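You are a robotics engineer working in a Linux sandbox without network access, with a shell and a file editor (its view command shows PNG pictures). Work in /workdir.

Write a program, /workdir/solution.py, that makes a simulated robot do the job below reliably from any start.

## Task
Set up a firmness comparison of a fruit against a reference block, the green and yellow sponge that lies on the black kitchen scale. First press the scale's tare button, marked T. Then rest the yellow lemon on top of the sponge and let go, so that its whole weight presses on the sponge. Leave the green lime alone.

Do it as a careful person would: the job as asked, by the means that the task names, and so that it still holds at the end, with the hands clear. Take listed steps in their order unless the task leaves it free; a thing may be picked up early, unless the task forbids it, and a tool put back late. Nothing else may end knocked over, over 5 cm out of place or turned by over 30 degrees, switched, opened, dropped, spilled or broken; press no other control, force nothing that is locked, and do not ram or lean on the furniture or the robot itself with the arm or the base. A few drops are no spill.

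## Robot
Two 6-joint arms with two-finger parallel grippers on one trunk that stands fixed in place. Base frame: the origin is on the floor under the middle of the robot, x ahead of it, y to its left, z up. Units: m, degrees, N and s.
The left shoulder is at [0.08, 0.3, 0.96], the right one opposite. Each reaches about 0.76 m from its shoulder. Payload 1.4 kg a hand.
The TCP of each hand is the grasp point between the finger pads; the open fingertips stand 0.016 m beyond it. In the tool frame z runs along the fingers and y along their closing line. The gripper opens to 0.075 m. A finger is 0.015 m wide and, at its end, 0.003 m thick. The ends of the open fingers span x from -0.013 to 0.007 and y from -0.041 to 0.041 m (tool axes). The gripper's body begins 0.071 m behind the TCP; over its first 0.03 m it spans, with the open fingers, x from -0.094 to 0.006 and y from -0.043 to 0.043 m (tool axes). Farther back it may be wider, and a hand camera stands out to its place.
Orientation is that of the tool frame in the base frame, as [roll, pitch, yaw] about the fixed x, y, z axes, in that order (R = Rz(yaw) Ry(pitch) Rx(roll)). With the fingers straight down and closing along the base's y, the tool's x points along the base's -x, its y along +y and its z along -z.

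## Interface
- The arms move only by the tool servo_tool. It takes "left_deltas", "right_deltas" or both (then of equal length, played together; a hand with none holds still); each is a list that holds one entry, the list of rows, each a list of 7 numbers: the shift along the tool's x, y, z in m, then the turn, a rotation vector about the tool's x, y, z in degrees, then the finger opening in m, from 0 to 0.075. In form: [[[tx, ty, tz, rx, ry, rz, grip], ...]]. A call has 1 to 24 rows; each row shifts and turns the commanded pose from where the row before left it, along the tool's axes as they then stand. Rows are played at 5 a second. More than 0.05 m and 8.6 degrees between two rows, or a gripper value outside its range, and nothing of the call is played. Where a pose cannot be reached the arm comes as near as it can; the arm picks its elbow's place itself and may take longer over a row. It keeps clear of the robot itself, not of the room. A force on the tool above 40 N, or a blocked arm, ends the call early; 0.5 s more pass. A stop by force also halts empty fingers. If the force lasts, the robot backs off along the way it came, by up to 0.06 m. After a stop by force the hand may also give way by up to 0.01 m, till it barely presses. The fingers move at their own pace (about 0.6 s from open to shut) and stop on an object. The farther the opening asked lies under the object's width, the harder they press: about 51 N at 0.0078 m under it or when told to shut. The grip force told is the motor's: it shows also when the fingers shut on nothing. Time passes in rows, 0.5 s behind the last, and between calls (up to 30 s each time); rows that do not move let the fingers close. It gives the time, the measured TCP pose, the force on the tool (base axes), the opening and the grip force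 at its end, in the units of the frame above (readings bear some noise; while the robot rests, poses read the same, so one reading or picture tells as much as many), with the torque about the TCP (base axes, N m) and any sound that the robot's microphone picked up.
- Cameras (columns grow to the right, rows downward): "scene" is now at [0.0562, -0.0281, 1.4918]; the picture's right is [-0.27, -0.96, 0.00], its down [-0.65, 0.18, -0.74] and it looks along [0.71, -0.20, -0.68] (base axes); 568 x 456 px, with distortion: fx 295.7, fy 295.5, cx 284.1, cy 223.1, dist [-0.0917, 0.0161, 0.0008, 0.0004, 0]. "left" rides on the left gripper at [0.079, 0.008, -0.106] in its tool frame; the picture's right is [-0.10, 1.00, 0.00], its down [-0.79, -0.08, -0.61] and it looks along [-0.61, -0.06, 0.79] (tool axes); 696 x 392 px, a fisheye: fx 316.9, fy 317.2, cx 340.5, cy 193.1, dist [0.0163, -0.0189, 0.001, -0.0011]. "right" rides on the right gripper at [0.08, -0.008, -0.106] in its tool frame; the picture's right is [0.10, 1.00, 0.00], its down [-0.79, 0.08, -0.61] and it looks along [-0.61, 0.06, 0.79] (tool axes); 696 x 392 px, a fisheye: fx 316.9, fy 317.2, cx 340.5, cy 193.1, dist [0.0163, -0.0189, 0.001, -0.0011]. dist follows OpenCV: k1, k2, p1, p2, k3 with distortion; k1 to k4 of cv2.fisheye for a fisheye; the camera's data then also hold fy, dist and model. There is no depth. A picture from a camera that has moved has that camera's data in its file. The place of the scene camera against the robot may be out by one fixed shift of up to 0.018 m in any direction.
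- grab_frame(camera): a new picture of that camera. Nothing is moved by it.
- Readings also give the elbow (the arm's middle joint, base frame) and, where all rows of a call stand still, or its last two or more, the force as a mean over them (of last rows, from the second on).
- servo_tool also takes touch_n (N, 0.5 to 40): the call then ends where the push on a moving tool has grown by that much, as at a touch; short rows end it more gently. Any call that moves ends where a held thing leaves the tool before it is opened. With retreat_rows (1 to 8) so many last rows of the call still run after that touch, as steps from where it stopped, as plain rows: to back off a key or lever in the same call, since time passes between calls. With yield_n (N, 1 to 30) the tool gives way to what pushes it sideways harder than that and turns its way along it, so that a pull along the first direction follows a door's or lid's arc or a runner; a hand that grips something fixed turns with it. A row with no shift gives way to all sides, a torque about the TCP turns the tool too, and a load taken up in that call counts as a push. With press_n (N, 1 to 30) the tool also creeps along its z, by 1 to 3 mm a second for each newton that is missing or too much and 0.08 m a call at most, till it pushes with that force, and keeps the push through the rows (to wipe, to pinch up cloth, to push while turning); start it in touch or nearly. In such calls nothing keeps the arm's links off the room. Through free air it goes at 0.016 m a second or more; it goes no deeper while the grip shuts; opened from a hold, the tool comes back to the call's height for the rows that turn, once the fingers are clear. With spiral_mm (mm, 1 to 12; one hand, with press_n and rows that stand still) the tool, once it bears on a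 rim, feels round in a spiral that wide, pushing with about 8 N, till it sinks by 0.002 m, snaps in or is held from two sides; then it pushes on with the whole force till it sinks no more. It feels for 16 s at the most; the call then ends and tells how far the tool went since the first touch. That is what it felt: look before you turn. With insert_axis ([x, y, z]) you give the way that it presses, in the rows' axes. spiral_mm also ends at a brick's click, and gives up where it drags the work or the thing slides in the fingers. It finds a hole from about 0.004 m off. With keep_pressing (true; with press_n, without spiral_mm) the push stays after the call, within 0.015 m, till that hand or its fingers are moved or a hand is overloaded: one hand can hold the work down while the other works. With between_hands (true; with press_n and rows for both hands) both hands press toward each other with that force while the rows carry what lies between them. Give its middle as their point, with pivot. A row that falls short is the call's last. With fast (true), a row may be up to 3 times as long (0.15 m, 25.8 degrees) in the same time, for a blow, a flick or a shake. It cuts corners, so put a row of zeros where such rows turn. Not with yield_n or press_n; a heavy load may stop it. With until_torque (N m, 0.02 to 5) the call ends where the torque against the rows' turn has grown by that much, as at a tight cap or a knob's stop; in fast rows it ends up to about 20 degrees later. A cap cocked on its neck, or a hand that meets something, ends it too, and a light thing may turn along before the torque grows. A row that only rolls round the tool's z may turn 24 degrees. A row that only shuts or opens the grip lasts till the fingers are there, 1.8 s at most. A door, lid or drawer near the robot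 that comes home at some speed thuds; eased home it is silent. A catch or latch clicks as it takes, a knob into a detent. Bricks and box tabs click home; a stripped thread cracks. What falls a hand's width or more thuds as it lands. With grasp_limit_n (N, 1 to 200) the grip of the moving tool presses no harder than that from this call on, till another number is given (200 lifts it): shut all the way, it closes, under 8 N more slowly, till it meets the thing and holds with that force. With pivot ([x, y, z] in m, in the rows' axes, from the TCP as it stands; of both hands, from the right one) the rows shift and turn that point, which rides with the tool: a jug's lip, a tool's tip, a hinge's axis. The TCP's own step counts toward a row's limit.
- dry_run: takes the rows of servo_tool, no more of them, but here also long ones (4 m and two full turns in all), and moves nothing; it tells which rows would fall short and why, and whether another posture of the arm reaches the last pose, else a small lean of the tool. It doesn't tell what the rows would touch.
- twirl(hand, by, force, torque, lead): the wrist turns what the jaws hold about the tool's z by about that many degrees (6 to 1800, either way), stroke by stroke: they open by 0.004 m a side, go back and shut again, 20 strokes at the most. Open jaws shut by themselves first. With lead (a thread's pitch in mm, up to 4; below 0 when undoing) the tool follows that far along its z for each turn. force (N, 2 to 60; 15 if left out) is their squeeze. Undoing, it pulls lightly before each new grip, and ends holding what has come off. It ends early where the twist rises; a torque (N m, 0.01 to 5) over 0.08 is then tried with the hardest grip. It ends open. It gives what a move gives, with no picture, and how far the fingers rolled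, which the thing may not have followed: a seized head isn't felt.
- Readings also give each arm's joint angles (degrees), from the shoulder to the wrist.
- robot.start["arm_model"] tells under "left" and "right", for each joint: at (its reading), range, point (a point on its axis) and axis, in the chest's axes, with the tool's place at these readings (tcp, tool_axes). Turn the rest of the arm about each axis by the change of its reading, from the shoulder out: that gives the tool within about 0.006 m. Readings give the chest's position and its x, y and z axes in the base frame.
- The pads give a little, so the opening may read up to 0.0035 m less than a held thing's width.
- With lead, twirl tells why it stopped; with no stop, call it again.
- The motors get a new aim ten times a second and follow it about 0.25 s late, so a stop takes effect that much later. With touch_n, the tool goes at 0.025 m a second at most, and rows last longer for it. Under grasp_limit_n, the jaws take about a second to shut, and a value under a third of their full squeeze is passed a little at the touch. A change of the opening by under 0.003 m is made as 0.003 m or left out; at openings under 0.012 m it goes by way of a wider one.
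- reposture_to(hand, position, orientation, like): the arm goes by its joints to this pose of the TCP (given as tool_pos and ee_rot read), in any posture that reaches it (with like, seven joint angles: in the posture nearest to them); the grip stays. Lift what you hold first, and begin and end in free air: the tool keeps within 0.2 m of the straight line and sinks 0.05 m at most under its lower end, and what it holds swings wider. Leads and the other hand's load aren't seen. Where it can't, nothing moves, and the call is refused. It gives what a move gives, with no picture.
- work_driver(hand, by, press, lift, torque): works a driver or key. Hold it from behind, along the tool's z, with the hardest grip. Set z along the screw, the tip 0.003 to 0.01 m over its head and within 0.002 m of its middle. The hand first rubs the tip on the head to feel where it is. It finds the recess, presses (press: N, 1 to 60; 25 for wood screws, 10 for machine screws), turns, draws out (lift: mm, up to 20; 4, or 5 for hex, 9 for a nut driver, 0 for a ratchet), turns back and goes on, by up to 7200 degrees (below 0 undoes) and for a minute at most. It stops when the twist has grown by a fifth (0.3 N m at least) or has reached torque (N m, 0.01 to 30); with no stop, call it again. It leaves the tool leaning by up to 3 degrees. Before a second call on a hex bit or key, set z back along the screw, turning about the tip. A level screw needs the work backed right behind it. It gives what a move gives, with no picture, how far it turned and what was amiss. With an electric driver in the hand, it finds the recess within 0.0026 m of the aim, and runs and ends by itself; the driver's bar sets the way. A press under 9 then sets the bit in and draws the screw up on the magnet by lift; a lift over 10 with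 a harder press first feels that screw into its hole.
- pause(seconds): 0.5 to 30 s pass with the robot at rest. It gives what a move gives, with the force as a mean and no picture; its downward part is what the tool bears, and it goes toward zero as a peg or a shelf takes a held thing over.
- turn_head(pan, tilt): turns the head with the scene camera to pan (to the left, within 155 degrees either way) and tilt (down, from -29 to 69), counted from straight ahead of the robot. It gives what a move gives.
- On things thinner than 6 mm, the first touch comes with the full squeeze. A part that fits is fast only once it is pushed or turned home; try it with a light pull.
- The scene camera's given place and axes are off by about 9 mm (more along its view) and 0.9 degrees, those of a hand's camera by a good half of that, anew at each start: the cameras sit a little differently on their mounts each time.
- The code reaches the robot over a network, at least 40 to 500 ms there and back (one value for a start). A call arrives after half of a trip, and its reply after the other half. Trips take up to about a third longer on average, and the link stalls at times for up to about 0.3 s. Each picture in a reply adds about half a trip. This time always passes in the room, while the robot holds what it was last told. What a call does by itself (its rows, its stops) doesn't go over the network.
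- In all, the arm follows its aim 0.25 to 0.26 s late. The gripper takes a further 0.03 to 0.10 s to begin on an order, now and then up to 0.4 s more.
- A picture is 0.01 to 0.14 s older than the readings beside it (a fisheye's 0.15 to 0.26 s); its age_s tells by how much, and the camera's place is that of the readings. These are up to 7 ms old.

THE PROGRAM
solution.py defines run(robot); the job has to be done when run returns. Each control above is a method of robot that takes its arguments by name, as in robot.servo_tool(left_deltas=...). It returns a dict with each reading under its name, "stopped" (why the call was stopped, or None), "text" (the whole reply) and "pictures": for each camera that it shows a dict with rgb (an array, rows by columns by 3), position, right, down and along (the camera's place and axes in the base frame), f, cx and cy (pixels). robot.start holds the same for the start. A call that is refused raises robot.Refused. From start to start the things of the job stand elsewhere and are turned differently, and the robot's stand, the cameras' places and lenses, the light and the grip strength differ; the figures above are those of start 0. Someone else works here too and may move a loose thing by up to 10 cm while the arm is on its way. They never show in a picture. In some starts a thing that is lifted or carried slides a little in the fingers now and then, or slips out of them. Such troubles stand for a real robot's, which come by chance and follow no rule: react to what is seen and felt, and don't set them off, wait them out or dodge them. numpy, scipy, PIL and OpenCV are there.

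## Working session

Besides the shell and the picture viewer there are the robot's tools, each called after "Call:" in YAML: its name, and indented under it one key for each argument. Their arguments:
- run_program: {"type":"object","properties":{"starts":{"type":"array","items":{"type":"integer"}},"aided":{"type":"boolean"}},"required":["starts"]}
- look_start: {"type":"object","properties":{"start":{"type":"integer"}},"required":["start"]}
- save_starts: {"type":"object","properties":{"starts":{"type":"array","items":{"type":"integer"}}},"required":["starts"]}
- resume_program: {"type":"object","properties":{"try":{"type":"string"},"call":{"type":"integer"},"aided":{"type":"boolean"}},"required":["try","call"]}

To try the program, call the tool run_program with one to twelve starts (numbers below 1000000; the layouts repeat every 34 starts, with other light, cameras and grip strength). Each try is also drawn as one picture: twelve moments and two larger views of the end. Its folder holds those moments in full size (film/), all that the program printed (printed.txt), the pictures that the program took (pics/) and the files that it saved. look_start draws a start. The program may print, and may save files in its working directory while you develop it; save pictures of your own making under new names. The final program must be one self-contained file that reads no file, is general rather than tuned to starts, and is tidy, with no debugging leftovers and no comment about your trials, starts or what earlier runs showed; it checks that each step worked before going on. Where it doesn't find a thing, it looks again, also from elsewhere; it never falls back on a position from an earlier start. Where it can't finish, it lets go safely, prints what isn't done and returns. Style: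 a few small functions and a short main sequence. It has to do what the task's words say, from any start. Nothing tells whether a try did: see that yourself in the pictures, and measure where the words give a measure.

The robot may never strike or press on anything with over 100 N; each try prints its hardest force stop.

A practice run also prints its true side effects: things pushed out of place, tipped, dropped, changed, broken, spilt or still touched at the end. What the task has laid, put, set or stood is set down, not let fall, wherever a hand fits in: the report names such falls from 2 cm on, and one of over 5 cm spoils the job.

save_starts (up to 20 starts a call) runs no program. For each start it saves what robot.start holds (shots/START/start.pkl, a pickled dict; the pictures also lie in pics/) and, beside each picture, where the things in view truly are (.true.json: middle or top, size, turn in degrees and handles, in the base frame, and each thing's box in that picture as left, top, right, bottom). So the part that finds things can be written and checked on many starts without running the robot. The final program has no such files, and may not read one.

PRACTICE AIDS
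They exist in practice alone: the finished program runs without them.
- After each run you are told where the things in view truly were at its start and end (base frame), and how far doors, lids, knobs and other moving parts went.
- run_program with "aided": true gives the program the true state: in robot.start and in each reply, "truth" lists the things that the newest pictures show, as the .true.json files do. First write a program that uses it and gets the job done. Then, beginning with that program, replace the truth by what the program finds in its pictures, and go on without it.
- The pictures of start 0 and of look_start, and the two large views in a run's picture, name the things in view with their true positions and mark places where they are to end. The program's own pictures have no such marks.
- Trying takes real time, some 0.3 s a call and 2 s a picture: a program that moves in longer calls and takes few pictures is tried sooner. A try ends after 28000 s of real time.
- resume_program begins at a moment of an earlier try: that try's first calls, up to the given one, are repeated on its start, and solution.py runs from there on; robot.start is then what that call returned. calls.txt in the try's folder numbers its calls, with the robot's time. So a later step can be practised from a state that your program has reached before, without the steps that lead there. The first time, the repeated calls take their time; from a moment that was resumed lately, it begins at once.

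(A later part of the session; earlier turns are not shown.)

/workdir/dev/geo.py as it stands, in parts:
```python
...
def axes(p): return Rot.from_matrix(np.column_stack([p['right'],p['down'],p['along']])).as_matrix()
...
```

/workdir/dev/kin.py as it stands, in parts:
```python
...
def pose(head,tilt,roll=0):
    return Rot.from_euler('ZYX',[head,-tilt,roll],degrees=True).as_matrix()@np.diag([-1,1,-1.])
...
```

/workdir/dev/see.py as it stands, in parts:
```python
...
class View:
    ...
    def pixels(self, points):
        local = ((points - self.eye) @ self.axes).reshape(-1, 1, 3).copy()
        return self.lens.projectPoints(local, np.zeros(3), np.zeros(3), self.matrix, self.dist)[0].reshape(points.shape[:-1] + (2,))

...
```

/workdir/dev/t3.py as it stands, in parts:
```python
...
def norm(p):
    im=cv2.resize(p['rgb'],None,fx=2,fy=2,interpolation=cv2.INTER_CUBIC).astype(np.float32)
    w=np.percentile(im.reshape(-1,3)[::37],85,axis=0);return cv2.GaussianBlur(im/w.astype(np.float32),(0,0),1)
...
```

```bash
cd /workdir && cat dev/see.py dev/t5.py dev/t6.py dev/t7.py dev/mont.py
```

```text
import cv2
import numpy as np
from scipy import ndimage
from scipy.spatial import ConvexHull
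from scipy.spatial.transform import Rotation
from exp2 import turn, UP

WORKTOP, SCALE_TOP, SPONGE_TOP = 0.910, 0.928, 0.959
RADIUS = 0.0288
ZOOM = 2

def slab(half_x, half_y, corner, heights, centre_x=0.0):
    arc = np.linspace(0, np.pi / 2, 5)
    return np.array([[centre_x + sx * (half_x - corner + corner * np.cos(a)), sy * (half_y - corner + corner * np.sin(a)), z]
                     for sx in (-1, 1) for sy in (-1, 1) for a in arc for z in heights])

def lemon_shape():
    along, around = (a.ravel() for a in np.meshgrid(np.linspace(0, np.pi, 17), np.linspace(0, 2 * np.pi, 28, endpoint=False)))
    ring = RADIUS * np.sin(along)
    return np.vstack([np.c_[0.0386 * np.cos(along), ring * np.cos(around), ring * np.sin(around)], [0.046, 0, 0]])

LEMON = lemon_shape()
PLATE = slab(0.110, 0.085, 0.02, [-0.009, 0])
DISPLAY = slab(0.0116, 0.030, 0.0, [0.0005], -0.086)
BUTTON = np.array([-0.086, -0.055, 0.003])
T_MARK = BUTTON + [0.001, 0, 0]
SCOURER = slab(0.030, 0.045, 0.004, [-0.007, -0.001])
SPONGE = slab(0.030, 0.045, 0.004, [-0.030, -0.001])


class View:
    def __init__(self, picture, offset=np.zeros(3)):
        self.eye = picture["position"] + offset
        self.axes = Rotation.from_matrix(np.c_[picture["right"], picture["down"], picture["along"]]).as_matrix()
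        self.lens = cv2.fisheye if picture["model"] == "fisheye" else cv2
        self.focal = picture["f"]
        self.matrix = np.array([[ZOOM * picture["f"], 0, ZOOM * (picture["cx"] + 0.5) - 0.5],
                                [0, ZOOM * picture["fy"], ZOOM * (picture["cy"] + 0.5) - 0.5], [0, 0, 1]])
        self.dist = np.array(picture["dist"], float)
        rgb = cv2.resize(picture["rgb"].astype(np.float32), None, fx=ZOOM, fy=ZOOM, interpolation=cv2.INTER_CUBIC)
        rgb = cv2.GaussianBlur(rgb, (0, 0), 1.0)
        sample = rgb[::7, ::7].reshape(-1, 3)
        level = np.percentile(sample[:, 1], 90)
        plain = sample[(sample.max(axis=1) < 250) & (sample.min(axis=1) > 0.45 * level)]
        self.red, self.green, self.blue = cv2.split(rgb / np.float32(level * np.median(plain / plain[:, 1:2], axis=0)))
        self.red = np.where(rgb[..., 0] > 250, np.maximum(self.red, self.green), self.red)
        self.grey = (self.red + self.green + self.blue) / 3

    def rays(self, pixels):
        flat = self.lens.undistortPoints(np.array(pixels, float).reshape(-1, 1, 2).copy(), self.matrix, self.dist)[:, 0]
        rays = np.c_[flat, np.ones(len(flat))] @ self.axes.T
        return rays / np.linalg.norm(rays, axis=1, keepdims=True)

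    def pixels(self, points):
        local = ((points - self.eye) @ self.axes).reshape(-1, 1, 3).copy()
        return self.lens.projectPoints(local, np.zeros(3), np.zeros(3), self.matrix, self.dist)[0].reshape(points.shape[:-1] + (2,))

    def on_level(self, rays, z):
        return self.eye + rays * (z - self.eye[2]) / rays[..., 2:]

    def outlines(self, mask, least):
        """The outlines of the mask's patches as rays, largest first, without what the picture's rim cuts off."""
        contours = cv2.findContours(mask.astype(np.uint8), cv2.RETR_EXTERNAL, cv2.CHAIN_APPROX_NONE)[0]
        found = []
        for contour in sorted(contours, key=cv2.contourArea, reverse=True):
            pixels = contour[:, 0]
            pixels = pixels[((pixels > 3) & (pixels < np.array(mask.shape[::-1]) - 4)).all(axis=1)]
            if cv2.contourArea(contour) >= least and len(pixels) > 12:
                found.append(self.rays(pixels[::len(pixels) // 100 + 1]))
        return found


def outside(view, rays, points):
    """How many pixels each ray lies outside the silhouette of a convex body."""
    ahead = rays.mean(axis=0)
    across = np.linalg.svd(ahead[None])[2][1:]
    def flat(v):
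        return v @ across.T * np.linalg.norm(ahead) / (v @ ahead)[:, None]
    edges = ConvexHull(flat(points - view.eye), qhull_options="QJ").equations
    return (flat(rays) @ edges[:, :2].T + edges[:, 2]).max(axis=1) * view.focal


def fit(view, parts, pos, rot, spread):
    """Move a thing until its parts' silhouettes match their outlines; returns the matched share and the pose."""
    def posed(x):
        return pos + x[:3], Rotation.from_rotvec(x[3:]).as_matrix() @ rot
    def misfit(x):
        p, r = posed(x)
        return np.concatenate([outside(view, rays, p + points @ r.T) for points, rays in parts])
    x, prior = np.zeros(6), np.diag(3 / np.array(spread))
    for tolerance in np.geomspace(12, 0.7, 12):
        error = misfit(x)
        slope = np.column_stack([(misfit(x + 1e-4 * step) - error) / 1e-4 for step in np.eye(6)])
        weight = 1 / np.hypot(1, error / tolerance)
        x -= np.linalg.lstsq(np.vstack([slope * weight[:, None], prior]), np.r_[error * weight, prior @ x], rcond=None)[0]
    return (np.abs(misfit(x)) < 1.2).mean(), *posed(x)
import sys;sys.path.insert(0,'dev')
from see import *
import pickle,glob
from scipy.optimize import least_squares
np.set_printoptions(precision=4,suppress=True,linewidth=200)
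def hand_views(f):
    L=pickle.load(open(f,'rb'));last=L[0][2];out=[]
    for n,k,r in L:
        if 'left_tool_pos' in r: last=r
        for c,p in r['pictures'].items():
            if c!='scene': out.append((c,p,np.array(last[c+'_tool_pos']),Rotation.from_euler('xyz',last[c+'_ee_rot'],degrees=True).as_matrix(),last[c+'_width']))
    return out
TIPS=np.array([[-.003,.039,.016],[-.003,-.039,.016]])
if __name__=='__main__':
  res=[];crops=[]
  for f in sorted(glob.glob('runs/004*/log.pkl')):
    H=hand_views(f)
    for c in('left','right'):
        Vs=[(View(p),pos,R) for cc,p,pos,R,w in H if cc==c and w>.07][1:]
        comp=np.max([v.grey for v,_,_ in Vs],0)
        v,pos,R=Vs[-1];obs=[]
        for u in v.pixels(pos+TIPS@R.T).round().astype(int):
            win=comp[u[1]-70:u[1]+90,u[0]-80:u[0]+80]
            lo,hi=np.percentile(win[-30:],10),np.median(win[:30])
            lab=ndimage.label(win<(lo+hi)/2)[0];k=np.bincount(lab[-1][lab[-1]>0]).argmax()
            yy,xx=np.nonzero(lab==k);top=yy<=yy.min()+5
            t=np.array([xx[top].mean(),yy.min()]);obs.append(t+u-[80,70])
            im=cv2.cvtColor(np.clip(win*220,0,255).astype(np.uint8),cv2.COLOR_GRAY2BGR);cv2.circle(im,tuple(t.round().astype(int)),2,(0,0,255),-1);crops.append(im)
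        rays=v.rays(obs)@R;eye=(v.eye-pos)@R
        s=least_squares(lambda d:np.cross(TIPS-eye-d,rays).ravel(),np.zeros(3))
        res.append(s.x);print(f[9:-8],c,(s.x*1000).round(1),(abs(s.fun).max()*1000).round(1),round(lo,2),round(hi,2),end=' | ')
    print()
  print(np.mean(res,0),np.std(res,0))
  cv2.imwrite('dev/z.png',np.vstack([np.hstack(crops[i:i+12]) for i in range(0,48,12)])[:, :])
import sys;sys.path.insert(0,'dev')
from t5 import *
import time
def masks(v):
    yel=np.minimum(v.red,v.green)-v.blue
    lemon=(yel>.42*v.red)&(yel>.25)&(v.green>.78*v.red)&(v.green<1.1*v.red)
    green=(v.green-np.maximum(v.red,v.blue)>.08*v.green)&(v.green>.14)&(v.green<.7)
    sp=(yel>.3*v.red)&(yel>.12)
    dark=v.grey<.45
    holes=ndimage.binary_fill_holes(dark)&~dark
    return lemon,green,sp,dark,holes
if __name__=='__main__':
  vis=[]
  for s in (3,22,24,27):
    H=hand_views(f'runs/004_start{s}/log.pkl')[2:]
    L=pickle.load(open(f'runs/004_start{s}/log.pkl','rb'))
    row=[]
    sc=[r['pictures']['scene'] for n,k,r in L[1:] if 'scene' in r['pictures']][0]
    for p in (H[3][1],H[6][1],sc):
        v=View(p);lemon,green,sp,dark,holes=masks(v)
        o=np.zeros(v.grey.shape+(3,),np.uint8);o[dark]=(90,0,0);o[holes]=255;o[sp]=(0,100,200);o[green]=(0,200,0);o[lemon]=(0,255,255)
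        row.append(o[::-2,::-2] if p is not sc else o[150:150+392,250:250+696])
    vis.append(np.hstack(row))
  cv2.imwrite('dev/z.png',cv2.resize(np.vstack(vis),None,fx=.8,fy=.8,interpolation=cv2.INTER_AREA))
import sys;sys.path.insert(0,'dev')
from t5 import *
import json,os
from collections import defaultdict
S=defaultdict(list)
def stat(name,v,m):
    if m.sum()<10: return
    R,G,B=v.red[m],v.green[m],v.blue[m]
    S[name].append(np.r_[np.percentile(G/R,[5,50,95]),np.percentile((np.minimum(R,G)-B)/R,[5,50,95]),np.percentile(G,[5,50,95]),np.percentile(G/np.maximum(R,B),[5,50])])
def blobs(v,things,pre):
    yel=np.minimum(v.red,v.green)-v.blue
    lab=ndimage.label(ndimage.binary_fill_holes((yel>.25*v.red)&(yel>.1)))[0]
    for t in things:
        if t['name'] in('lemon','lime','orange','sponge'):
            l,tp,r,b=[int(max(0,x*2)) for x in t['box']];w=lab[tp:b,l:r]
            if (w>0).sum()<50: continue
            k=np.bincount(w[w>0]).argmax();m=ndimage.binary_erosion(lab==k,iterations=2);stat(pre+t['name'],v,m)
            if t['name']=='sponge':
                yy,xx=np.nonzero(lab==k);x=int(np.median(xx));col=yy[xx==x]
                if len(col)==0: continue
                m=np.zeros_like(m)
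                if pre=='h ': y=col.max()+int(len(col)*.3+12);m[y-3:y+3,x-10:x+10]=1
                else: y=col.min()-14;m[y-3:y+3,x-8:x+8]=1
                stat(pre+'top',v,m)
for s in range(34):
    if os.path.exists(f'shots/{s}/start.pkl'):
        v=View(pickle.load(open(f'shots/{s}/start.pkl','rb'))['pictures']['scene']);blobs(v,json.load(open(f'shots/{s}/pics/000_scene.true.json'))['things'],'s ')
for f in sorted(glob.glob('runs/004*/log.pkl')):
    L=pickle.load(open(f,'rb'));P=[r for n,k,r in L[1:] if r['pictures']]
    for i in(0,3,4,7):
        c,p=list(P[i]['pictures'].items())[0];blobs(View(p),P[i]['truth'],'s ' if c=='scene' else 'h ')
np.set_printoptions(precision=2)
print('G/R 5,50,95 | yel/R | G | G/max(R,B)')
for k in sorted(S):
    a=np.array(S[k]);print(k,len(a));print('   min',a.min(0));print('   med',np.median(a,0));print('   max',a.max(0))
import sys,cv2,numpy as np
out=sys.argv[1];cols=int(sys.argv[2]);sc=float(sys.argv[3]);ims=[]
for f in sys.argv[4:]:
    im=cv2.imread(f)
    if 'left' in f.split('/')[-1] or 'right' in f.split('/')[-1]: im=im[::-1,::-1].copy()
    c=np.zeros((max(im.shape[0],392),696,3),np.uint8);c[:im.shape[0],:im.shape[1]]=im[:,:696]
    cv2.putText(c,f.split('/')[1][-9:]+' '+f.split('/')[-1][:-4],(5,20),0,.6,(0,0,255),2)
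    ims.append(c)
h=max(i.shape[0] for i in ims)
ims=[np.vstack([i,np.zeros((h-i.shape[0],696,3),np.uint8)]) for i in ims]
while len(ims)%cols: ims.append(ims[0]*0)
m=np.vstack([np.hstack(ims[i:i+cols]) for i in range(0,len(ims),cols)])
cv2.imwrite(out,cv2.resize(m,None,fx=sc,fy=sc,interpolation=cv2.INTER_AREA))
```

```bash
cd /workdir && sed -i "s/        if t\['name'\] in('lemon','lime','orange','sponge'):/        if 'box' in t and t['name'] in('lemon','lime','orange','sponge'):/" dev/t7.py && python dev/t7.py; nproc; python -c "
import json;print(json.dumps(json.load(open('shots/0/pics/000_scene.true.json')))[:3000])"
```

```text
G/R 5,50,95 | yel/R | G | G/max(R,B)
s lemon 33
   min [0.8  0.83 0.87 0.37 0.55 0.61 0.61 0.86 1.   0.8  0.83]
   med [0.82 0.85 0.93 0.46 0.63 0.7  0.78 0.95 1.09 0.82 0.85]
   max [0.9  1.   1.   0.47 0.68 0.77 0.86 1.01 1.14 0.9  1.  ]
s lime 32
   min [1.02 1.11 1.17 0.38 0.44 0.56 0.4  0.57 0.64 1.02 1.11]
   med [1.06 1.15 1.32 0.46 0.62 0.71 0.6  0.75 0.87 1.06 1.15]
   max [1.11 1.23 1.39 0.49 0.64 0.74 0.7  0.86 0.99 1.11 1.23]
s orange 1
   min [0.55 0.6  0.71 0.34 0.43 0.5  0.36 0.62 0.78 0.55 0.6 ]
   med [0.55 0.6  0.71 0.34 0.43 0.5  0.36 0.62 0.78 0.55 0.6 ]
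   max [0.55 0.6  0.71 0.34 0.43 0.5  0.36 0.62 0.78 0.55 0.6 ]
s sponge 33
   min [0.88 0.91 0.98 0.33 0.39 0.44 0.39 0.53 0.64 0.88 0.91]
   med [0.9  0.92 1.   0.35 0.41 0.46 0.46 0.63 0.75 0.9  0.92]
   max [0.91 0.93 1.03 0.37 0.43 0.47 0.51 0.66 0.81 0.91 0.93]
s top 33
   min [ 1.35  1.38  1.39 -0.11 -0.07 -0.05  0.39  0.41  0.42  1.35  1.38]
   med [ 1.41  1.46  1.48 -0.02 -0.    0.01  0.43  0.45  0.47  1.39  1.42]
   max [1.48 1.51 1.55 0.03 0.04 0.06 0.49 0.5  0.52 1.44 1.48]
2
{"time_s": 0.0, "things": [{"name": "kitchen scale tare button", "centre": [0.531, 0.019, 0.929], "handles": [[0.531, 0.019, 0.931]], "moves": "slides", "axis": [0.0, 0.0, -1.0], "now": -0.0, "shut_open": [0.0, 0.002], "box": [217, 272, 225, 279]}, {"name": "lemon", "centre": [0.546, -0.067, 0.938], "corners": [[0.575, -0.066, 0.936], [0.542, -0.029, 0.938], [0.517, -0.063, 0.94], [0.551, -0.113, 0.939]], "top_z": 0.967, "box": [238, 250, 271, 274]}, {"name": "sponge", "centre": [0.635, 0.074, 0.944], "corners": [[0.665, 0.029, 0.931], [0.665, 0.119, 0.931], [0.605, 0.119, 0.931], [0.605, 0.029, 0.957]], "top_z": 0.96, "box": [175, 231, 214, 262]}, {"name": "lime", "centre": [0.507, 0.234, 0.933], "corners": [[0.527, 0.218, 0.936], [0.515, 0.262, 0.932], [0.487, 0.251, 0.931], [0.497, 0.208, 0.93]], "top_z": 0.957, "box": [115, 290, 143, 312]}, {"name": "measuring jug", "centre": [0.51, -0.315, 0.982], "size": [0.173, 0.12, 0.145], "yaw": -90.0, "tilt": 0, "foot_top_z": [0.91, 1.055], "handles": [[0.51, -0.395, 0.99]], "box": [322, 203, 390, 274]}, {"name": "top sink run drawer", "centre": [0.624, 0.105, 0.787], "handles": [[0.393, 0.105, 0.805]], "moves": "slides", "axis": [-1.0, 0.0, 0.0], "now": 0.0, "shut_open": [0.0, 0.475], "box": [95, 319, 315, 392]}, {"name": "kitchen scale", "centre":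 [0.617, 0.074, 0.919], "size": [0.17, 0.22, 0.018], "yaw": -90.0, "tilt": 0, "foot_top_z": [0.91, 0.928], "box": [162, 224, 234, 296]}, {"name": "right sink run cupboard door", "centre": [0.426, -0.445, 0.515], "handles": [[0.393, -0.232, 0.756]], "moves": "turns", "axis": [0.0, 0.0, 1.0], "pivot": [0.417, -0.693, 0.514], "now": 0.0, "shut_open": [0.0, 94.0], "box": [305, 292, 455, 401]}, {"name": "kettle switch", "centre": [0.649, -0.503, 0.948], "handles": [[0.646, -0.507, 0.952]], "moves": "turns", "axis": [0.76, -0.64, 0.0], "pivot": [0.674, -0.473, 0.948], "now": 0.0, "shut_open": [0.0, 14.0], "box": [377, 201, 394, 209]}, {"name": "second sink run drawer", "centre": [0.624, 0.105, 0.641], "handles": [[0.393, 0.105, 0.659]], "moves": "slides", "axis": [-1.0, 0.0, 0.0], "now": 0.0, "shut_open": [0.0, 0.475], "box": [86, 331, 313, 412]}]}
```

```bash
cd /workdir && ls runs/004_start3/pics && python dev/mont.py dev/z.png 3 0.8 $(ls runs/004_start3/pics/*.png | tail -9)
```

```text
000_left.json
000_left.png
000_right.json
000_right.png
000_scene.json
000_scene.png
008_scene.json
008_scene.png
009_left.json
009_left.png
013_left.json
013_left.png
015_left.json
015_left.png
019_left.json
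019_left.png
024_right.json
024_right.png
028_right.json
028_right.png
031_right.json
031_right.png
```

View /workdir/dev/z.png

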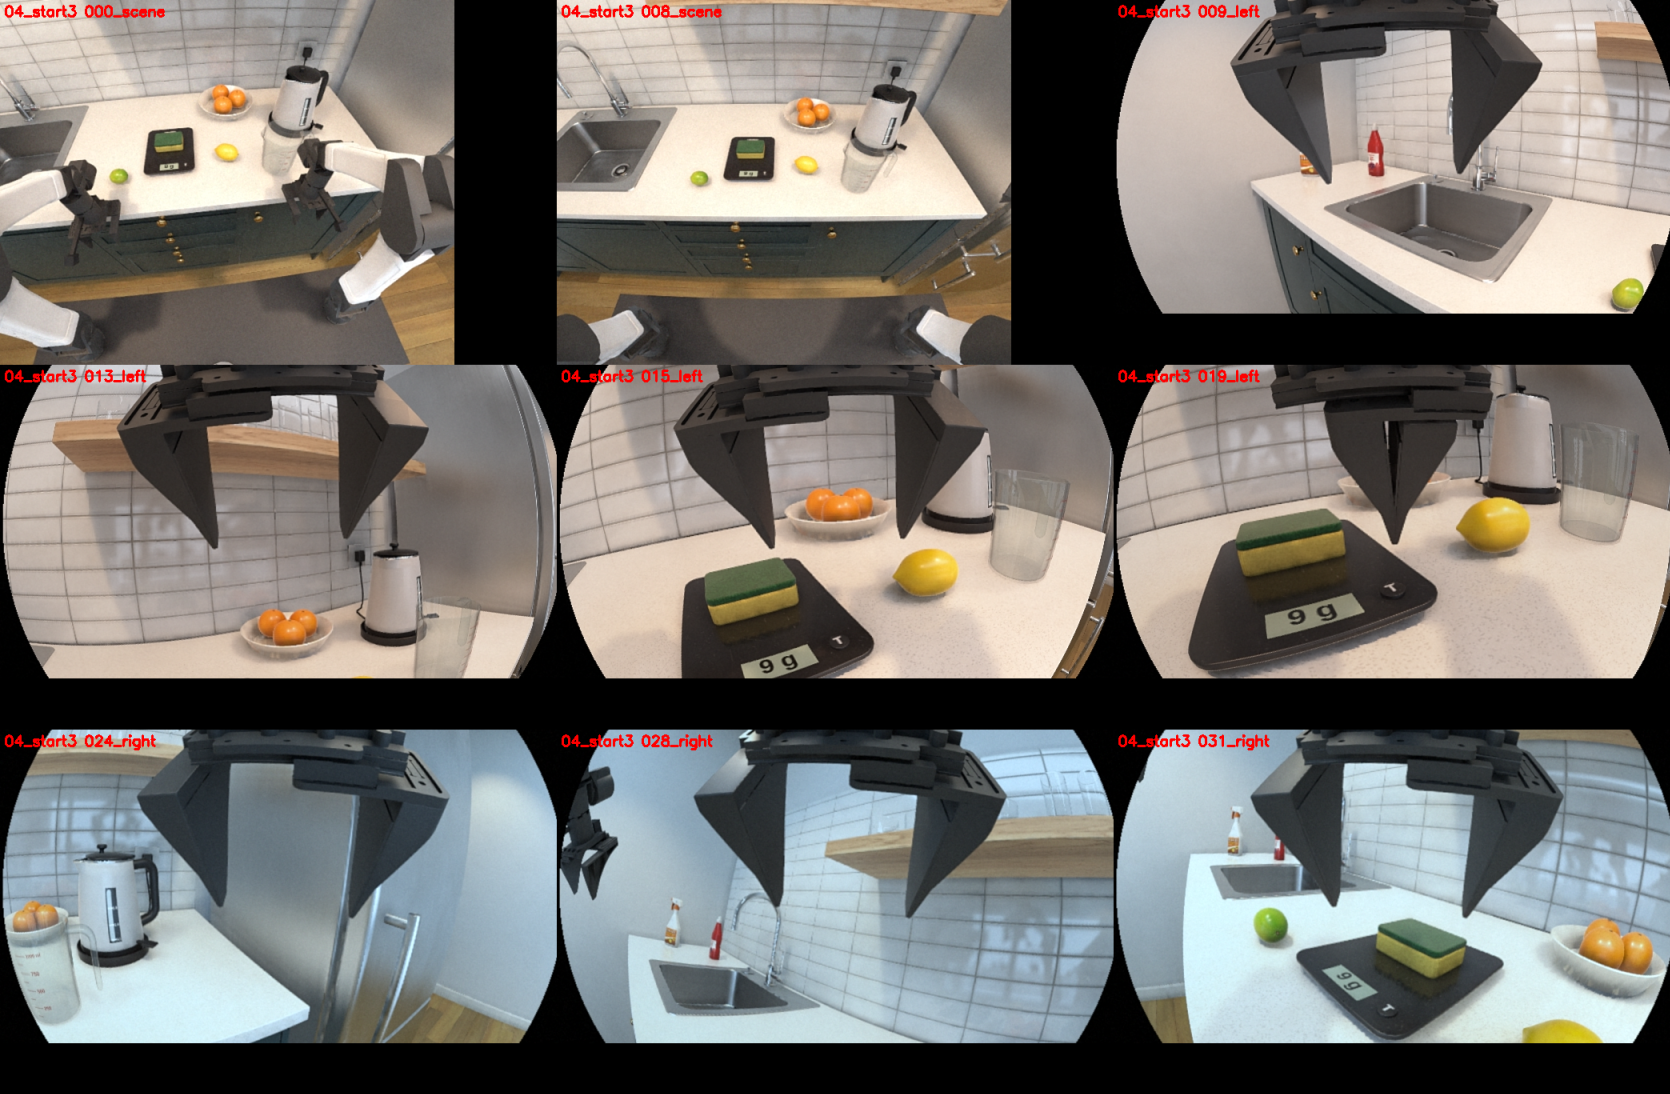

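```bash
cd /workdir && cat > dev/t8.py <<'EOF'
import sys;sys.path.insert(0,'dev')
from t5 import *
from collections import defaultdict
S=defaultdict(list)
for f in sorted(glob.glob('runs/004*/log.pkl')):
    L=pickle.load(open(f,'rb'));T={}
    for n,k,r in L:
        for t in r.get('truth',[]): T[t['name']]=t
    for n,k,r in L[1:]:
      for c,p in r['pictures'].items():
        if c=='scene': continue
        v=View(p);yel=np.minimum(v.red,v.green)-v.blue
        lab=ndimage.label(ndimage.binary_fill_holes((yel>.28*v.red)&(yel>.1)))[0]
        for name in('lemon','lime','sponge'):
            if name not in T: continue
            P=np.array(T[name]['centre']);d=(P-v.eye)@v.axes
            if d[2]<.05: continue
            u=v.pixels(P[None])[0].astype(int)
            if not(60<u[0]<1330 and 40<u[1]<740): continue
            w=lab[max(0,u[1]-90):u[1]+90,max(0,u[0]-60):u[0]+60]
            if (w>0).sum()<300: print('none',f,c,name);continue
            m=ndimage.binary_erosion(lab==np.bincount(w[w>0]).argmax(),iterations=2)
            R,G,B=v.red[m],v.green[m],v.blue[m]
            S[name].append(np.r_[np.percentile(G/R,[5,50,95]),np.percentile((np.minimum(R,G)-B)/R,[5,50,95]),np.percentile(yel[m],[5,50,95])])
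np.set_printoptions(precision=2)
print('G/R 5,50,95 | yel/R | yel')
for k in sorted(S):
    a=np.array(S[k]);print(k,len(a))
    for q in(0,10,50,90,100):print('   ',q,np.percentile(a,q,axis=0))
EOF
python dev/t8.py; ls runs/004_start3 runs/004_start3/film
```

```text
G/R 5,50,95 | yel/R | yel
lemon 30
    0 [0.77 0.81 0.85 0.28 0.51 0.56 0.21 0.47 0.54]
    10 [0.78 0.82 0.87 0.36 0.56 0.67 0.24 0.51 0.63]
    50 [0.8  0.84 0.91 0.42 0.62 0.72 0.29 0.57 0.74]
    90 [0.82 0.85 1.   0.45 0.64 0.75 0.38 0.65 0.8 ]
    100 [0.83 0.98 1.04 0.46 0.66 0.76 0.5  0.74 0.86]
lime 18
    0 [1.01 1.05 1.16 0.37 0.57 0.67 0.13 0.29 0.46]
    10 [1.02 1.06 1.17 0.39 0.57 0.68 0.13 0.31 0.48]
    50 [1.05 1.19 1.38 0.41 0.59 0.71 0.15 0.33 0.49]
    90 [1.07 1.21 1.42 0.43 0.64 0.73 0.31 0.48 0.6 ]
    100 [1.1  1.22 1.44 0.46 0.66 0.74 0.34 0.5  0.61]
sponge 36
    0 [0.83 0.88 0.9  0.38 0.43 0.45 0.16 0.22 0.29]
    10 [0.84 0.89 0.91 0.39 0.43 0.45 0.17 0.25 0.3 ]
    50 [0.87 0.9  0.92 0.41 0.44 0.46 0.18 0.26 0.32]
    90 [0.9  0.92 0.94 0.42 0.46 0.48 0.19 0.29 0.34]
    100 [0.91 0.93 0.95 0.43 0.47 0.5  0.2  0.31 0.37]
runs/004_start3:
calls.txt
film
film.png
log.pkl
pics
printed.txt
solution.py

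runs/004_start3/film:
00_0s.png
01_5s.png
02_11s.png
03_12s.png
04_19s.png
05_25s.png
06_25s.png
07_35s.png
08_44s.png
09_49s.png
10_55s.png
11_59s.png
```

```bash
cd /workdir && python -c "
import cv2,numpy as np
ims=[cv2.imread('runs/004_start3/film/'+f) for f in ('05_25s.png','09_49s.png')]
print(ims[0].shape);cv2.imwrite('dev/z.png',np.hstack(ims))"; cat dev/summ.py; python - <<'EOF'
import json,os
for s in range(34):
    f=f'shots/{s}/pics/000_scene.true.json'
    if os.path.exists(f):
        T={t['name']:t for t in json.load(open(f))['things']}
        import numpy as np
        c=np.array(T['lemon']['corners']);d=c-np.array(T['lemon']['centre']);k=np.linalg.norm(d,axis=1).argmax()
        print(s,'scale',T['kitchen scale']['centre'][:2],'lemon',T['lemon']['centre'][:2],round(np.degrees(np.arctan2(d[k,1],d[k,0]))),'jug',T.get('measuring jug',{}).get('centre',[0,0])[:2],T.get('measuring jug',{}).get('yaw'))
EOF
```

```text
(400, 640, 3)
import pickle,json,glob,os,numpy as np,cv2
ims=[]
for s in range(34):
    if not os.path.exists(f'shots/{s}/start.pkl'): continue
    d=pickle.load(open(f'shots/{s}/start.pkl','rb'))
    T={t['name']:t for t in json.load(open(f'shots/{s}/pics/000_scene.true.json'))['things']}
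    def c(n): return T[n]['centre'] if n in T else None
    print(s,'scale',c('kitchen scale'),T['kitchen scale']['yaw'],T['kitchen scale']['size'],'btn',c('kitchen scale tare button'),'sp',c('sponge'),T['sponge']['top_z'],'lem',c('lemon'),T['lemon']['top_z'] if 'lemon' in T else None,'lime',c('lime'),'jug',c('measuring jug'),d['head pan, tilt'],d['left_tool_pos'],d['right_tool_pos'], d['chest position'])
    print('    ',[n for n in T if n not in('kitchen scale','kitchen scale tare button','sponge','lemon','lime')])
    im=d['pictures']['scene']['rgb'][:,:,::-1].copy()
    cv2.putText(im,str(s),(5,30),0,1,(0,0,255),2)
    ims.append(im)
while len(ims)%9: ims.append(ims[0]*0)
for k in range(len(ims)//9):
    cv2.imwrite(f'dev/m{k}.png',np.vstack([np.hstack(ims[k*9+r*3:k*9+r*3+3]) for r in range(3)]))
0 scale [0.617, 0.074] lemon [0.546, -0.067] -84 jug [0.51, -0.315] -90.0
1 scale [0.617, 0.159] lemon [0.428, -0.12] -80 jug [0.51, -0.365] -90.0
2 scale [0.617, 0.149] lemon [0.624, -0.002] 171 jug [0.51, -0.365] -90.0
3 scale [0.617, 0.109] lemon [0.564, -0.088] 67 jug [0.51, -0.265] -90.0
4 scale [0.617, 0.228] lemon [0.517, 0.021] -175 jug [0.51, -0.315] -90.0
5 scale [0.617, 0.113] lemon [0.607, -0.04] -75 jug [0.51, -0.265] -90.0
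6 scale [0.617, 0.1] lemon [0.535, -0.157] 86 jug [0.51, -0.315] -90.0
7 scale [0.567, 0.048] lemon [0.59, -0.136] 133 jug [0.46, -0.365] -90.0
8 scale [0.567, 0.175] lemon [0.565, 0.002] 13 jug [0.46, -0.365] -90.0
9 scale [0.567, 0.196] lemon [0.554, -0.025] 35 jug [0.46, -0.365] -90.0
10 scale [0.576, 0.115] lemon [0.426, -0.155] -80 jug [0.513, -0.365] -92.0
11 scale [0.582, 0.115] lemon [0.474, -0.142] -120 jug [0.51, -0.365] -90.0
12 scale [0.617, 0.129] lemon [0.434, -0.123] -105 jug [0.51, -0.415] -90.0
13 scale [0.567, 0.007] lemon [0.551, -0.213] 140 jug [0.46, -0.515] -90.0
14 scale [0.567, 0.122] lemon [0.543, -0.16] 156 jug [0.46, -0.415] -90.0
15 scale [0.617, 0.021] lemon [0.441, -0.198] 113 jug [0.51, -0.365] -90.0
16 scale [0.567, 0.035] lemon [0.528, -0.157] -171 jug [0.46, -0.365] -90.0
17 scale [0.567, 0.206] lemon [0.583, 0.004] 134 jug [0.46, -0.315] -90.0
18 scale [0.617, 0.145] lemon [0.483, -0.078] -34 jug [0.51, -0.265] -90.0
19 scale [0.567, 0.125] lemon [0.464, -0.089] 127 jug [0.46, -0.315] -90.0
20 scale [0.567, -0.005] lemon [0.505, -0.155] 10 jug [0.46, -0.515] -90.0
22 scale [0.529, 0.065] lemon [0.466, -0.226] -141 jug [0.51, -0.415] -90.0
23 scale [0.528, 0.115] lemon [0.429, -0.116] -115 jug [0.51, -0.365] -90.0
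24 scale [0.58, 0.115] lemon [0.468, -0.109] 178 jug [0.51, -0.365] -90.0
25 scale [0.554, 0.015] lemon [0.535, -0.134] -59 jug [0.51, -0.465] -90.0
26 scale [0.617, -0.016] lemon [0.426, -0.206] -97 jug [0.51, -0.415] -90.0
27 scale [0.598, 0.065] lemon [0.556, -0.223] -144 jug [0.46, -0.415] -90.0
28 scale [0.617, 0.147] lemon [0.526, -0.183] -157 jug [0.51, -0.365] -90.0
29 scale [0.617, 0.036] lemon [0.518, -0.126] -89 jug [0.51, -0.365] -90.0
30 scale [0.617, 0.155] lemon [0.441, 0.002] 167 jug [0.511, -0.364] -91.0
31 scale [0.617, 0.092] lemon [0.458, -0.066] -71 jug [0.51, -0.465] -90.0
32 scale [0.617, 0.015] lemon [0.588, -0.207] 134 jug [0.51, -0.365] -90.0
33 scale [0.527, 0.165] lemon [0.443, -0.062] 81 jug [0.46, -0.315] -90.0
```

View /workdir/dev/z.png

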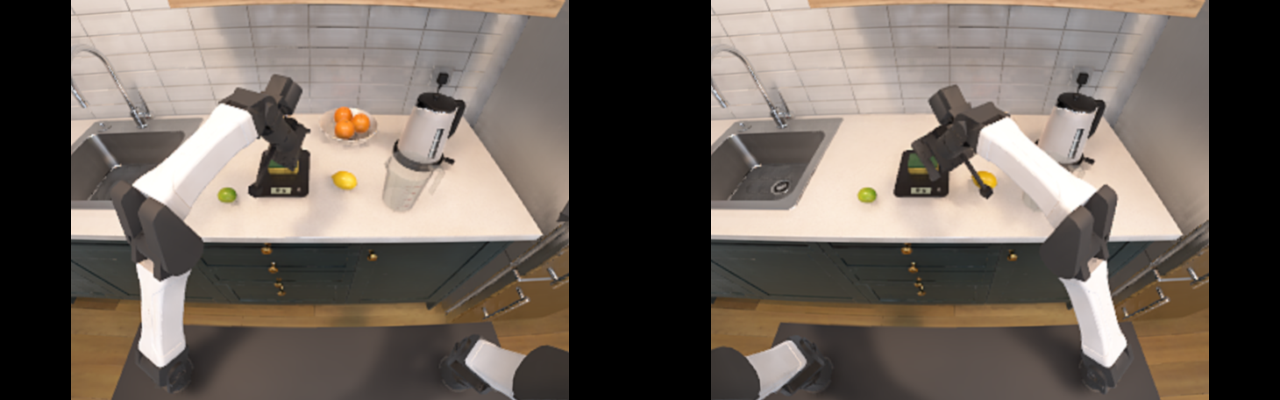

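```bash
cd /workdir && cat > dev/sol.py <<'EOF'
"""Tare the kitchen scale, then rest the lemon on the sponge that lies on it."""
from collections import namedtuple

import cv2
import numpy as np
from scipy import ndimage
from scipy.optimize import least_squares
from scipy.spatial import ConvexHull
from scipy.spatial.transform import Rotation

Pose = namedtuple("Pose", "pos rot")
UP = np.array([0.0, 0.0, 1.0])


class Trouble(Exception):
    """A step did not work; the job goes on from a fresh look."""


def turn(axes, *angles):
    angles = np.stack(np.broadcast_arrays(*angles), axis=-1)
    matrices = Rotation.from_euler(axes, angles.reshape(-1, len(axes))).as_matrix()
    return matrices.reshape(angles.shape[:-1] + (3, 3))


def placed(points, pose):
    return pose.pos + points @ pose.rot.T


def yaw_of(pose):
    return np.arctan2(pose.rot[1, 0], pose.rot[0, 0])


# Shapes of the things, in m. The scale's origin is the middle of its display, the sponge's the middle of its top.

def slab(half_x, half_y, corner, heights, middle_x=0.0):
    arc = np.linspace(0, np.pi / 2, 5)
    return np.array([[middle_x + sx * (half_x - corner + corner * np.cos(a)), sy * (half_y - corner + corner * np.sin(a)), z]
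                     for sx in (-1, 1) for sy in (-1, 1) for a in arc for z in heights])


def spindle(half_length, radius, tip):
    along, around = np.mgrid[0:np.pi:17j, 0:2 * np.pi:29j].reshape(2, -1)
    ring = radius * np.sin(along)
    return np.vstack([np.c_[half_length * np.cos(along), ring * np.cos(around), ring * np.sin(around)], [tip, 0, 0]])


WORKTOP, SCALE_TOP, SPONGE_TOP, RADIUS = 0.910, 0.928, 0.959, 0.0288
LEMON = spindle(0.0386, RADIUS, 0.046)
DISPLAY = slab(0.0116, 0.030, 0.0, [0.0005])
PLATE = slab(0.110, 0.085, 0.02, [-0.009, 0.0], middle_x=0.086)
BUTTON = np.array([0.0, -0.055, 0.003])
SCOURER = slab(0.030, 0.045, 0.004, [-0.007, -0.001])
SPONGE = slab(0.030, 0.045, 0.004, [-0.030, -0.001])


# Seeing

ZOOM = 2
LYING = np.array([0.3, 0.3, 0.002, 0.015, 0.015, 1.0])
NEARBY = np.array([0.03, 0.03, 0.03, 0.06, 0.06, 0.5])


class View:
    """A white-balanced picture with its camera, whose place is corrected by offset."""

    def __init__(self, picture, offset):
        self.eye = picture["position"] + offset
        self.axes = Rotation.from_matrix(np.c_[picture["right"], picture["down"], picture["along"]]).as_matrix()
        self.lens = cv2.fisheye if picture["model"] == "fisheye" else cv2
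        self.focal, self.dist = picture["f"], np.array(picture["dist"], float)
        self.matrix = np.array([[ZOOM * picture["f"], 0, ZOOM * (picture["cx"] + 0.5) - 0.5],
                                [0, ZOOM * picture["fy"], ZOOM * (picture["cy"] + 0.5) - 0.5], [0, 0, 1]])
        rgb = cv2.resize(picture["rgb"].astype(np.float32), None, fx=ZOOM, fy=ZOOM, interpolation=cv2.INTER_CUBIC)
        rgb = cv2.GaussianBlur(rgb, (0, 0), 1.0).clip(1)
        sample = rgb[::7, ::7].reshape(-1, 3)
        level = np.percentile(sample[:, 1], 90)
        plain = sample[(sample.max(axis=1) < 250) & (sample.min(axis=1) > 0.45 * level)]
        red, green, blue = cv2.split(rgb / np.float32(level * np.median(plain / plain[:, 1:2], axis=0)))
        red = np.where(rgb[..., 0] > 250, np.maximum(red, green), red)
        self.grey = (red + green + blue) / 3
        self.hue = green / red
        self.tint = np.minimum(red, green) - blue
        self.yellow = (self.tint > 0.28 * red) & (self.tint > 0.12)
        self.green = (green > 1.15 * np.maximum(red, blue)) & (green > 0.15) & ~self.yellow

    def rays(self, pixels):
        flat = self.lens.undistortPoints(np.array(pixels, float).reshape(-1, 1, 2).copy(), self.matrix, self.dist)[:, 0]
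        rays = np.c_[flat, np.ones(len(flat))] @ self.axes.T
        return rays / np.linalg.norm(rays, axis=1, keepdims=True)

    def pixels(self, points):
        local = ((points - self.eye) @ self.axes).reshape(-1, 1, 3).copy()
        pixels = self.lens.projectPoints(local, np.zeros(3), np.zeros(3), self.matrix, self.dist)[0]
        return pixels.reshape(points.shape[:-1] + (2,))

    def sample(self, image, points, order=0):
        return ndimage.map_coordinates(image, np.moveaxis(self.pixels(points)[..., ::-1], -1, 0), order=order)

    def outline(self, patch):
        """Rays through a patch's outline, without what the picture's rim cuts off."""
        contours = cv2.findContours(patch.astype(np.uint8), cv2.RETR_EXTERNAL, cv2.CHAIN_APPROX_NONE)[0]
        pixels = max(contours, key=len)[:, 0]
        inner = ((pixels > 3) & (pixels < np.array(patch.shape[::-1]) - 4)).all(axis=1)
        pixels = pixels[inner] if inner.any() else pixels
        return self.rays(pixels[::len(pixels) // 100 + 1])


def patches(mask, most=6):
    labels = ndimage.label(mask)[0]
    sizes = np.bincount(labels.ravel())[1:]
    return [labels == index + 1 for index in np.argsort(-sizes)[:most] if sizes[index] > 120]


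def outside(view, rays, points):
    """How many pixels each ray lies outside the silhouette of a convex body."""
    sights = points - view.eye
    frame = np.linalg.svd(sights.mean(axis=0)[None])[2].T * [1, 1, 1]
    frame[:, 0] *= np.sign(sights.mean(axis=0) @ frame[:, 0])
    body, probes = (v[:, 1:] / v[:, :1].clip(1e-3) for v in (sights @ frame, rays @ frame))
    edges = ConvexHull(body, qhull_options="QJ").equations
    return (probes @ edges[:, :2].T + edges[:, 2]).max(axis=1) * view.focal


def fit(view, parts, guess, spread):
    """Move a thing until it matches the outlines of its parts (rays, body, body in front of it or None).

    spread tells how far its position and turn may be from the guess. Returns the matched share and the pose."""
    ray = parts[0][0].mean(axis=0)
    origin = view.eye + ray * np.linalg.lstsq((ray / spread[:3])[:, None], (guess.pos - view.eye) / spread[:3], rcond=None)[0]

    def posed(x):
        return Pose(origin + x[:3], Rotation.from_rotvec(x[3:]).as_matrix() @ guess.rot)

    def misfits(x):
        for rays, body, cover in parts:
            error = outside(view, rays, placed(body, posed(x)))
            yield error if cover is None else np.maximum(error, -outside(view, rays, placed(cover, posed(x))))

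    x, prior = np.zeros(6), np.diag(3 / spread)
    for tolerance in np.geomspace(15, 0.7, 12):
        error, *nudged = (np.concatenate(list(misfits(x + step))) for step in 1e-4 * np.eye(7, 6, -1))
        slope, weight = (nudged - error).T / 1e-4, 1 / np.hypot(1, error / tolerance)
        x -= np.linalg.lstsq(np.vstack([slope * weight[:, None], prior]), np.r_[error * weight, prior @ x], rcond=None)[0]
    return np.mean([np.mean(np.abs(error) < 1.3) for error in misfits(x)]), posed(x)


def best_fit(view, candidates, guess, spread, turns, least):
    """The pose that fits one of the candidates best, tried from several turns; None if none fits."""
    fits = [fit(view, parts, Pose(guess.pos, turn("Z", angle) @ guess.rot), spread) for parts in candidates for angle in turns]
    fits = [(share, pose) for share, pose in fits if share > least and np.linalg.norm((pose.pos - guess.pos) / spread[:3]) < 5]
    return max(fits, key=lambda found: found[0])[1] if fits else None


def find_scale(view, guess, spread):
    """The scale is a dark plate that encloses a light display."""
    candidates = []
    for plate in patches(view.grey < 0.42):
        for display in patches(ndimage.binary_fill_holes(plate) & ~plate & ~view.yellow, 3):
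            candidates.append([(view.outline(display), DISPLAY, None), (view.outline(plate), PLATE, None)])
    return best_fit(view, candidates, guess, spread, np.arange(6 if spread is LYING else 1) * np.pi / 3, 0.5)


def find_sponge(view, guess, spread):
    """The sponge shows as a yellow band that borders on its green scourer."""
    candidates = []
    for band in patches(view.yellow & (view.hue < 1.1)):
        near = ndimage.maximum_filter(band, 11)
        for top in patches(ndimage.binary_propagation(near & view.green, mask=view.green), 1):
            candidates.append([(view.outline(band), SPONGE, SCOURER), (view.outline(top), SCOURER, None)])
    return best_fit(view, candidates, guess, spread, np.arange(3 if spread is LYING else 1) * np.pi / 3, 0.5)


def find_lemon(view, guess, spread):
    """The lemon is a strong yellow: less green than a lime and less red than an orange."""
    candidates = [[(view.outline(patch), LEMON, None)] for patch in patches(view.yellow & (view.tint > 0.2))
                  if 0.73 < np.median(view.hue[patch]) < 1.03 and np.median(view.tint[patch]) > 0.42]
    return best_fit(view, candidates, guess, spread, np.arange(4) * np.pi / 2, 0.6)
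EOF
cat > dev/t9.py <<'EOF'
import sys;sys.path.insert(0,'dev')
import sol
from sol import *
import pickle,json,os,time
np.set_printoptions(precision=1,suppress=True,linewidth=200)
shares=[]
_fit=sol.fit
def f(*a):
    r=_fit(*a);shares.append(r[0]);return r
sol.fit=f
for s in range(34):
    if not os.path.exists(f'shots/{s}/start.pkl'): continue
    v=View(pickle.load(open(f'shots/{s}/start.pkl','rb'))['pictures']['scene'],np.zeros(3))
    T={t['name']:t for t in json.load(open(f'shots/{s}/pics/000_scene.true.json'))['things']}
    print(s,end=' ');t0=time.time()
    for fn,z,n,off in((find_scale,SCALE_TOP,'kitchen scale',-.086),(find_sponge,SPONGE_TOP,'sponge',0),(find_lemon,WORKTOP+RADIUS,'lemon',0)):
        shares.clear()
        p=fn(v,Pose(np.array([.55,0,z]),np.eye(3)),LYING)
        print(n[-5:],None if p is None else ((p.pos-np.r_[T[n]['centre'][0]+off,T[n]['centre'][1],z])*1000).round().astype(int),None if p is None else round(np.degrees(yaw_of(p))),len(shares),'%.2f'%max(shares+[0]),end=' | ')
    c=np.array(T['lemon']['corners']);d=c-np.array(T['lemon']['centre']);k=np.linalg.norm(d,axis=1).argmax()
    print(round(np.degrees(np.arctan2(d[k,1],d[k,0]))),'%.1fs'%(time.time()-t0))
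EOF
python dev/t9.py
```

```text
0 scale [-19 -15   0] -3 30 0.64 | ponge [-24 -16   0] 0 3 0.99 | lemon [-21 -12   0] -82 4 1.00 | -84 0.8s
1 scale [16 -7  0] 0 30 0.99 | ponge None None 0 0.00 | lemon [ 13 -10   0] -82 4 1.00 | -80 0.8s
2 scale [  1 -10   0] 0 24 0.97 | ponge [ 5 -9  0] 178 3 0.67 | lemon [  5 -17   0] -17 4 1.00 | 171 0.8s
3 scale [6 6 0] 3 30 0.71 | ponge None None 0 0.00 | lemon [ 3 12  0] 61 4 1.00 | 67 0.8s
4 scale [22  5  0] 1 24 0.90 | ponge [25  9  0] 0 3 0.71 | lemon [19 -1  0] 4 4 1.00 | -175 0.8s
5 scale [20  5  0] 0 12 1.00 | ponge [23  6  0] -2 3 0.76 | lemon [21  2  0] -73 4 1.00 | -75 0.6s
6 scale [ 3 -7 -1] 0 30 0.98 | ponge [ 4 -6  0] -1 3 0.81 | lemon [ 0 -9  0] 82 4 1.00 | 86 0.9s
7 scale [ 2  8 -1] 1 30 0.91 | ponge [2 9 0] 1 3 0.86 | lemon [2 9 0] -49 4 1.00 | 133 0.9s
8 scale [19 -5 -1] 0 36 0.95 | ponge [20 -5  0] 177 3 0.79 | lemon [20 -8  0] 13 4 1.00 | 13 1.0s
9 scale [ 4 24  0] 1 42 0.99 | ponge [ 7 24  0] -1 3 0.67 | lemon [ 3 20  0] 35 4 1.00 | 35 1.0s
10 scale [-2  6 -1] 0 30 0.99 | ponge [-2  5  0] -2 3 0.80 | lemon [-6  2  0] -83 4 1.00 | -80 0.9s
11 scale [15  1  0] -1 30 0.96 | ponge None None 0 0.00 | lemon [5 0 0] -123 4 1.00 | -120 0.8s
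12 scale [26 30  1] 1 18 1.00 | ponge [31 31  0] 0 3 0.71 | lemon [23 17  0] -105 4 0.99 | -105 0.7s
13 scale [-3  8 -1] 1 36 0.91 | ponge [-3  9  0] 1 3 0.89 | lemon [-2  7  0] -42 4 1.00 | 140 1.0s
14 scale [18 -1  0] 0 18 1.00 | ponge None None 0 0.00 | lemon [16 -9  0] -28 4 1.00 | 156 0.6s
15 scale [14  2  0] 0 18 0.99 | ponge None None 0 0.00 | lemon [ 9 -3  0] 110 4 1.00 | 113 0.6s
16 scale [ 8 20  0] 1 18 1.00 | ponge [10 22  0] 1 3 0.69 | lemon [ 9 15  0] 11 4 1.00 | -171 0.7s
17 scale [-9 14  0] 0 30 1.00 | ponge [-6 13  0] 0 3 0.68 | lemon [-12  10   0] -50 4 1.00 | 134 0.9s
18 scale [ 2 14  0] 0 18 0.99 | ponge [ 4 14  0] -1 3 0.88 | lemon [-2  8  0] -38 4 1.00 | -34 0.7s
19 scale [16 -5  0] 0 30 1.00 | ponge [19 -4  0] 0 3 0.78 | lemon [ 15 -10   0] 122 4 1.00 | 127 0.9s
20 scale [ 9 -8 -1] -1 30 0.99 | ponge None None 0 0.00 | lemon [  7 -10   0] 9 4 1.00 | 10 0.8s
22 scale [  7 -11  -1] -1 30 0.99 | ponge None None 0 0.00 | lemon [  0 -17   0] -143 4 1.00 | -141 0.8s
23 scale [6 0 0] 0 30 0.97 | ponge [8 0 0] 0 3 0.83 | lemon [ 7 -7  0] -116 4 1.00 | -115 0.9s
24 scale [16  5 -1] 1 18 0.97 | ponge [16  7  0] 1 3 0.99 | lemon [17  2  0] -3 4 1.00 | 178 0.7s
25 scale [ 9 -8 -1] 0 12 0.91 | ponge [10 -8  0] 1 3 0.73 | lemon [11 -9  0] -59 4 1.00 | -59 0.6s
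26 scale [-8  1 -1] -1 42 0.91 | ponge None None 0 0.00 | lemon [-12   1   0] -99 4 1.00 | -97 1.0s
27 scale [ 15 -23   0] -1 30 0.98 | ponge [ 17 -23   0] -2 3 0.78 | lemon [ 10 -33   0] 38 4 1.00 | -144 0.9s
28 scale [ 5 10 -1] 0 30 0.91 | ponge [ 6 10  0] 179 3 0.89 | lemon [3 9 0] 21 4 1.00 | -157 0.9s
29 scale [25 -4  0] -1 24 0.98 | ponge None None 0 0.00 | lemon [23 -7  0] -94 4 1.00 | -89 0.7s
30 scale [28  8  0] 0 30 0.99 | ponge [33 10  0] 178 3 0.83 | lemon [21  1  0] 159 4 1.00 | 167 0.9s
31 scale [-10  -9  -1] -1 30 0.97 | ponge None None 0 0.00 | lemon [-14  -8   0] -71 4 1.00 | -71 0.8s
32 scale [12 -4  0] 0 30 0.94 | ponge [13 -2  0] 2 3 0.76 | lemon [16 -8  0] -51 4 1.00 | 134 0.9s
33 scale [-3 -2  0] 0 30 0.97 | ponge [-2 -1  0] 179 3 0.83 | lemon [-4 -5  0] 79 4 1.00 | 81 0.9s
```

```bash
cd /workdir && cat > dev/t10.py <<'EOF'
import sys;sys.path.insert(0,'dev')
from sol import *
import pickle,json,os,time
def paint(v):
    o=cv2.cvtColor(np.clip(v.grey*255,0,255).astype(np.uint8),cv2.COLOR_GRAY2BGR);o[v.yellow]=(0,200,255);o[v.green]=(0,200,0);return o
rows=[]
for s in (0,1,3,11,14,2,22,26):
    P=pickle.load(open(f'shots/{s}/start.pkl','rb'))['pictures']['scene'];v=View(P,np.zeros(3))
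    T={t['name']:t for t in json.load(open(f'shots/{s}/pics/000_scene.true.json'))['things']}
    l,t,r,b=T['sponge']['box'];x,y=l+r,t+b
    im=cv2.resize(P['rgb'][:,:,::-1],None,fx=2,fy=2,interpolation=cv2.INTER_CUBIC)
    rows.append(np.vstack([im[y-50:y+90,x-70:x+70],paint(v)[y-50:y+90,x-70:x+70]]))
cv2.imwrite('dev/z.png',cv2.resize(np.hstack(rows),None,fx=1.6,fy=1.6,interpolation=cv2.INTER_NEAREST))
EOF
python dev/t10.py
```

```text
(no output)
```

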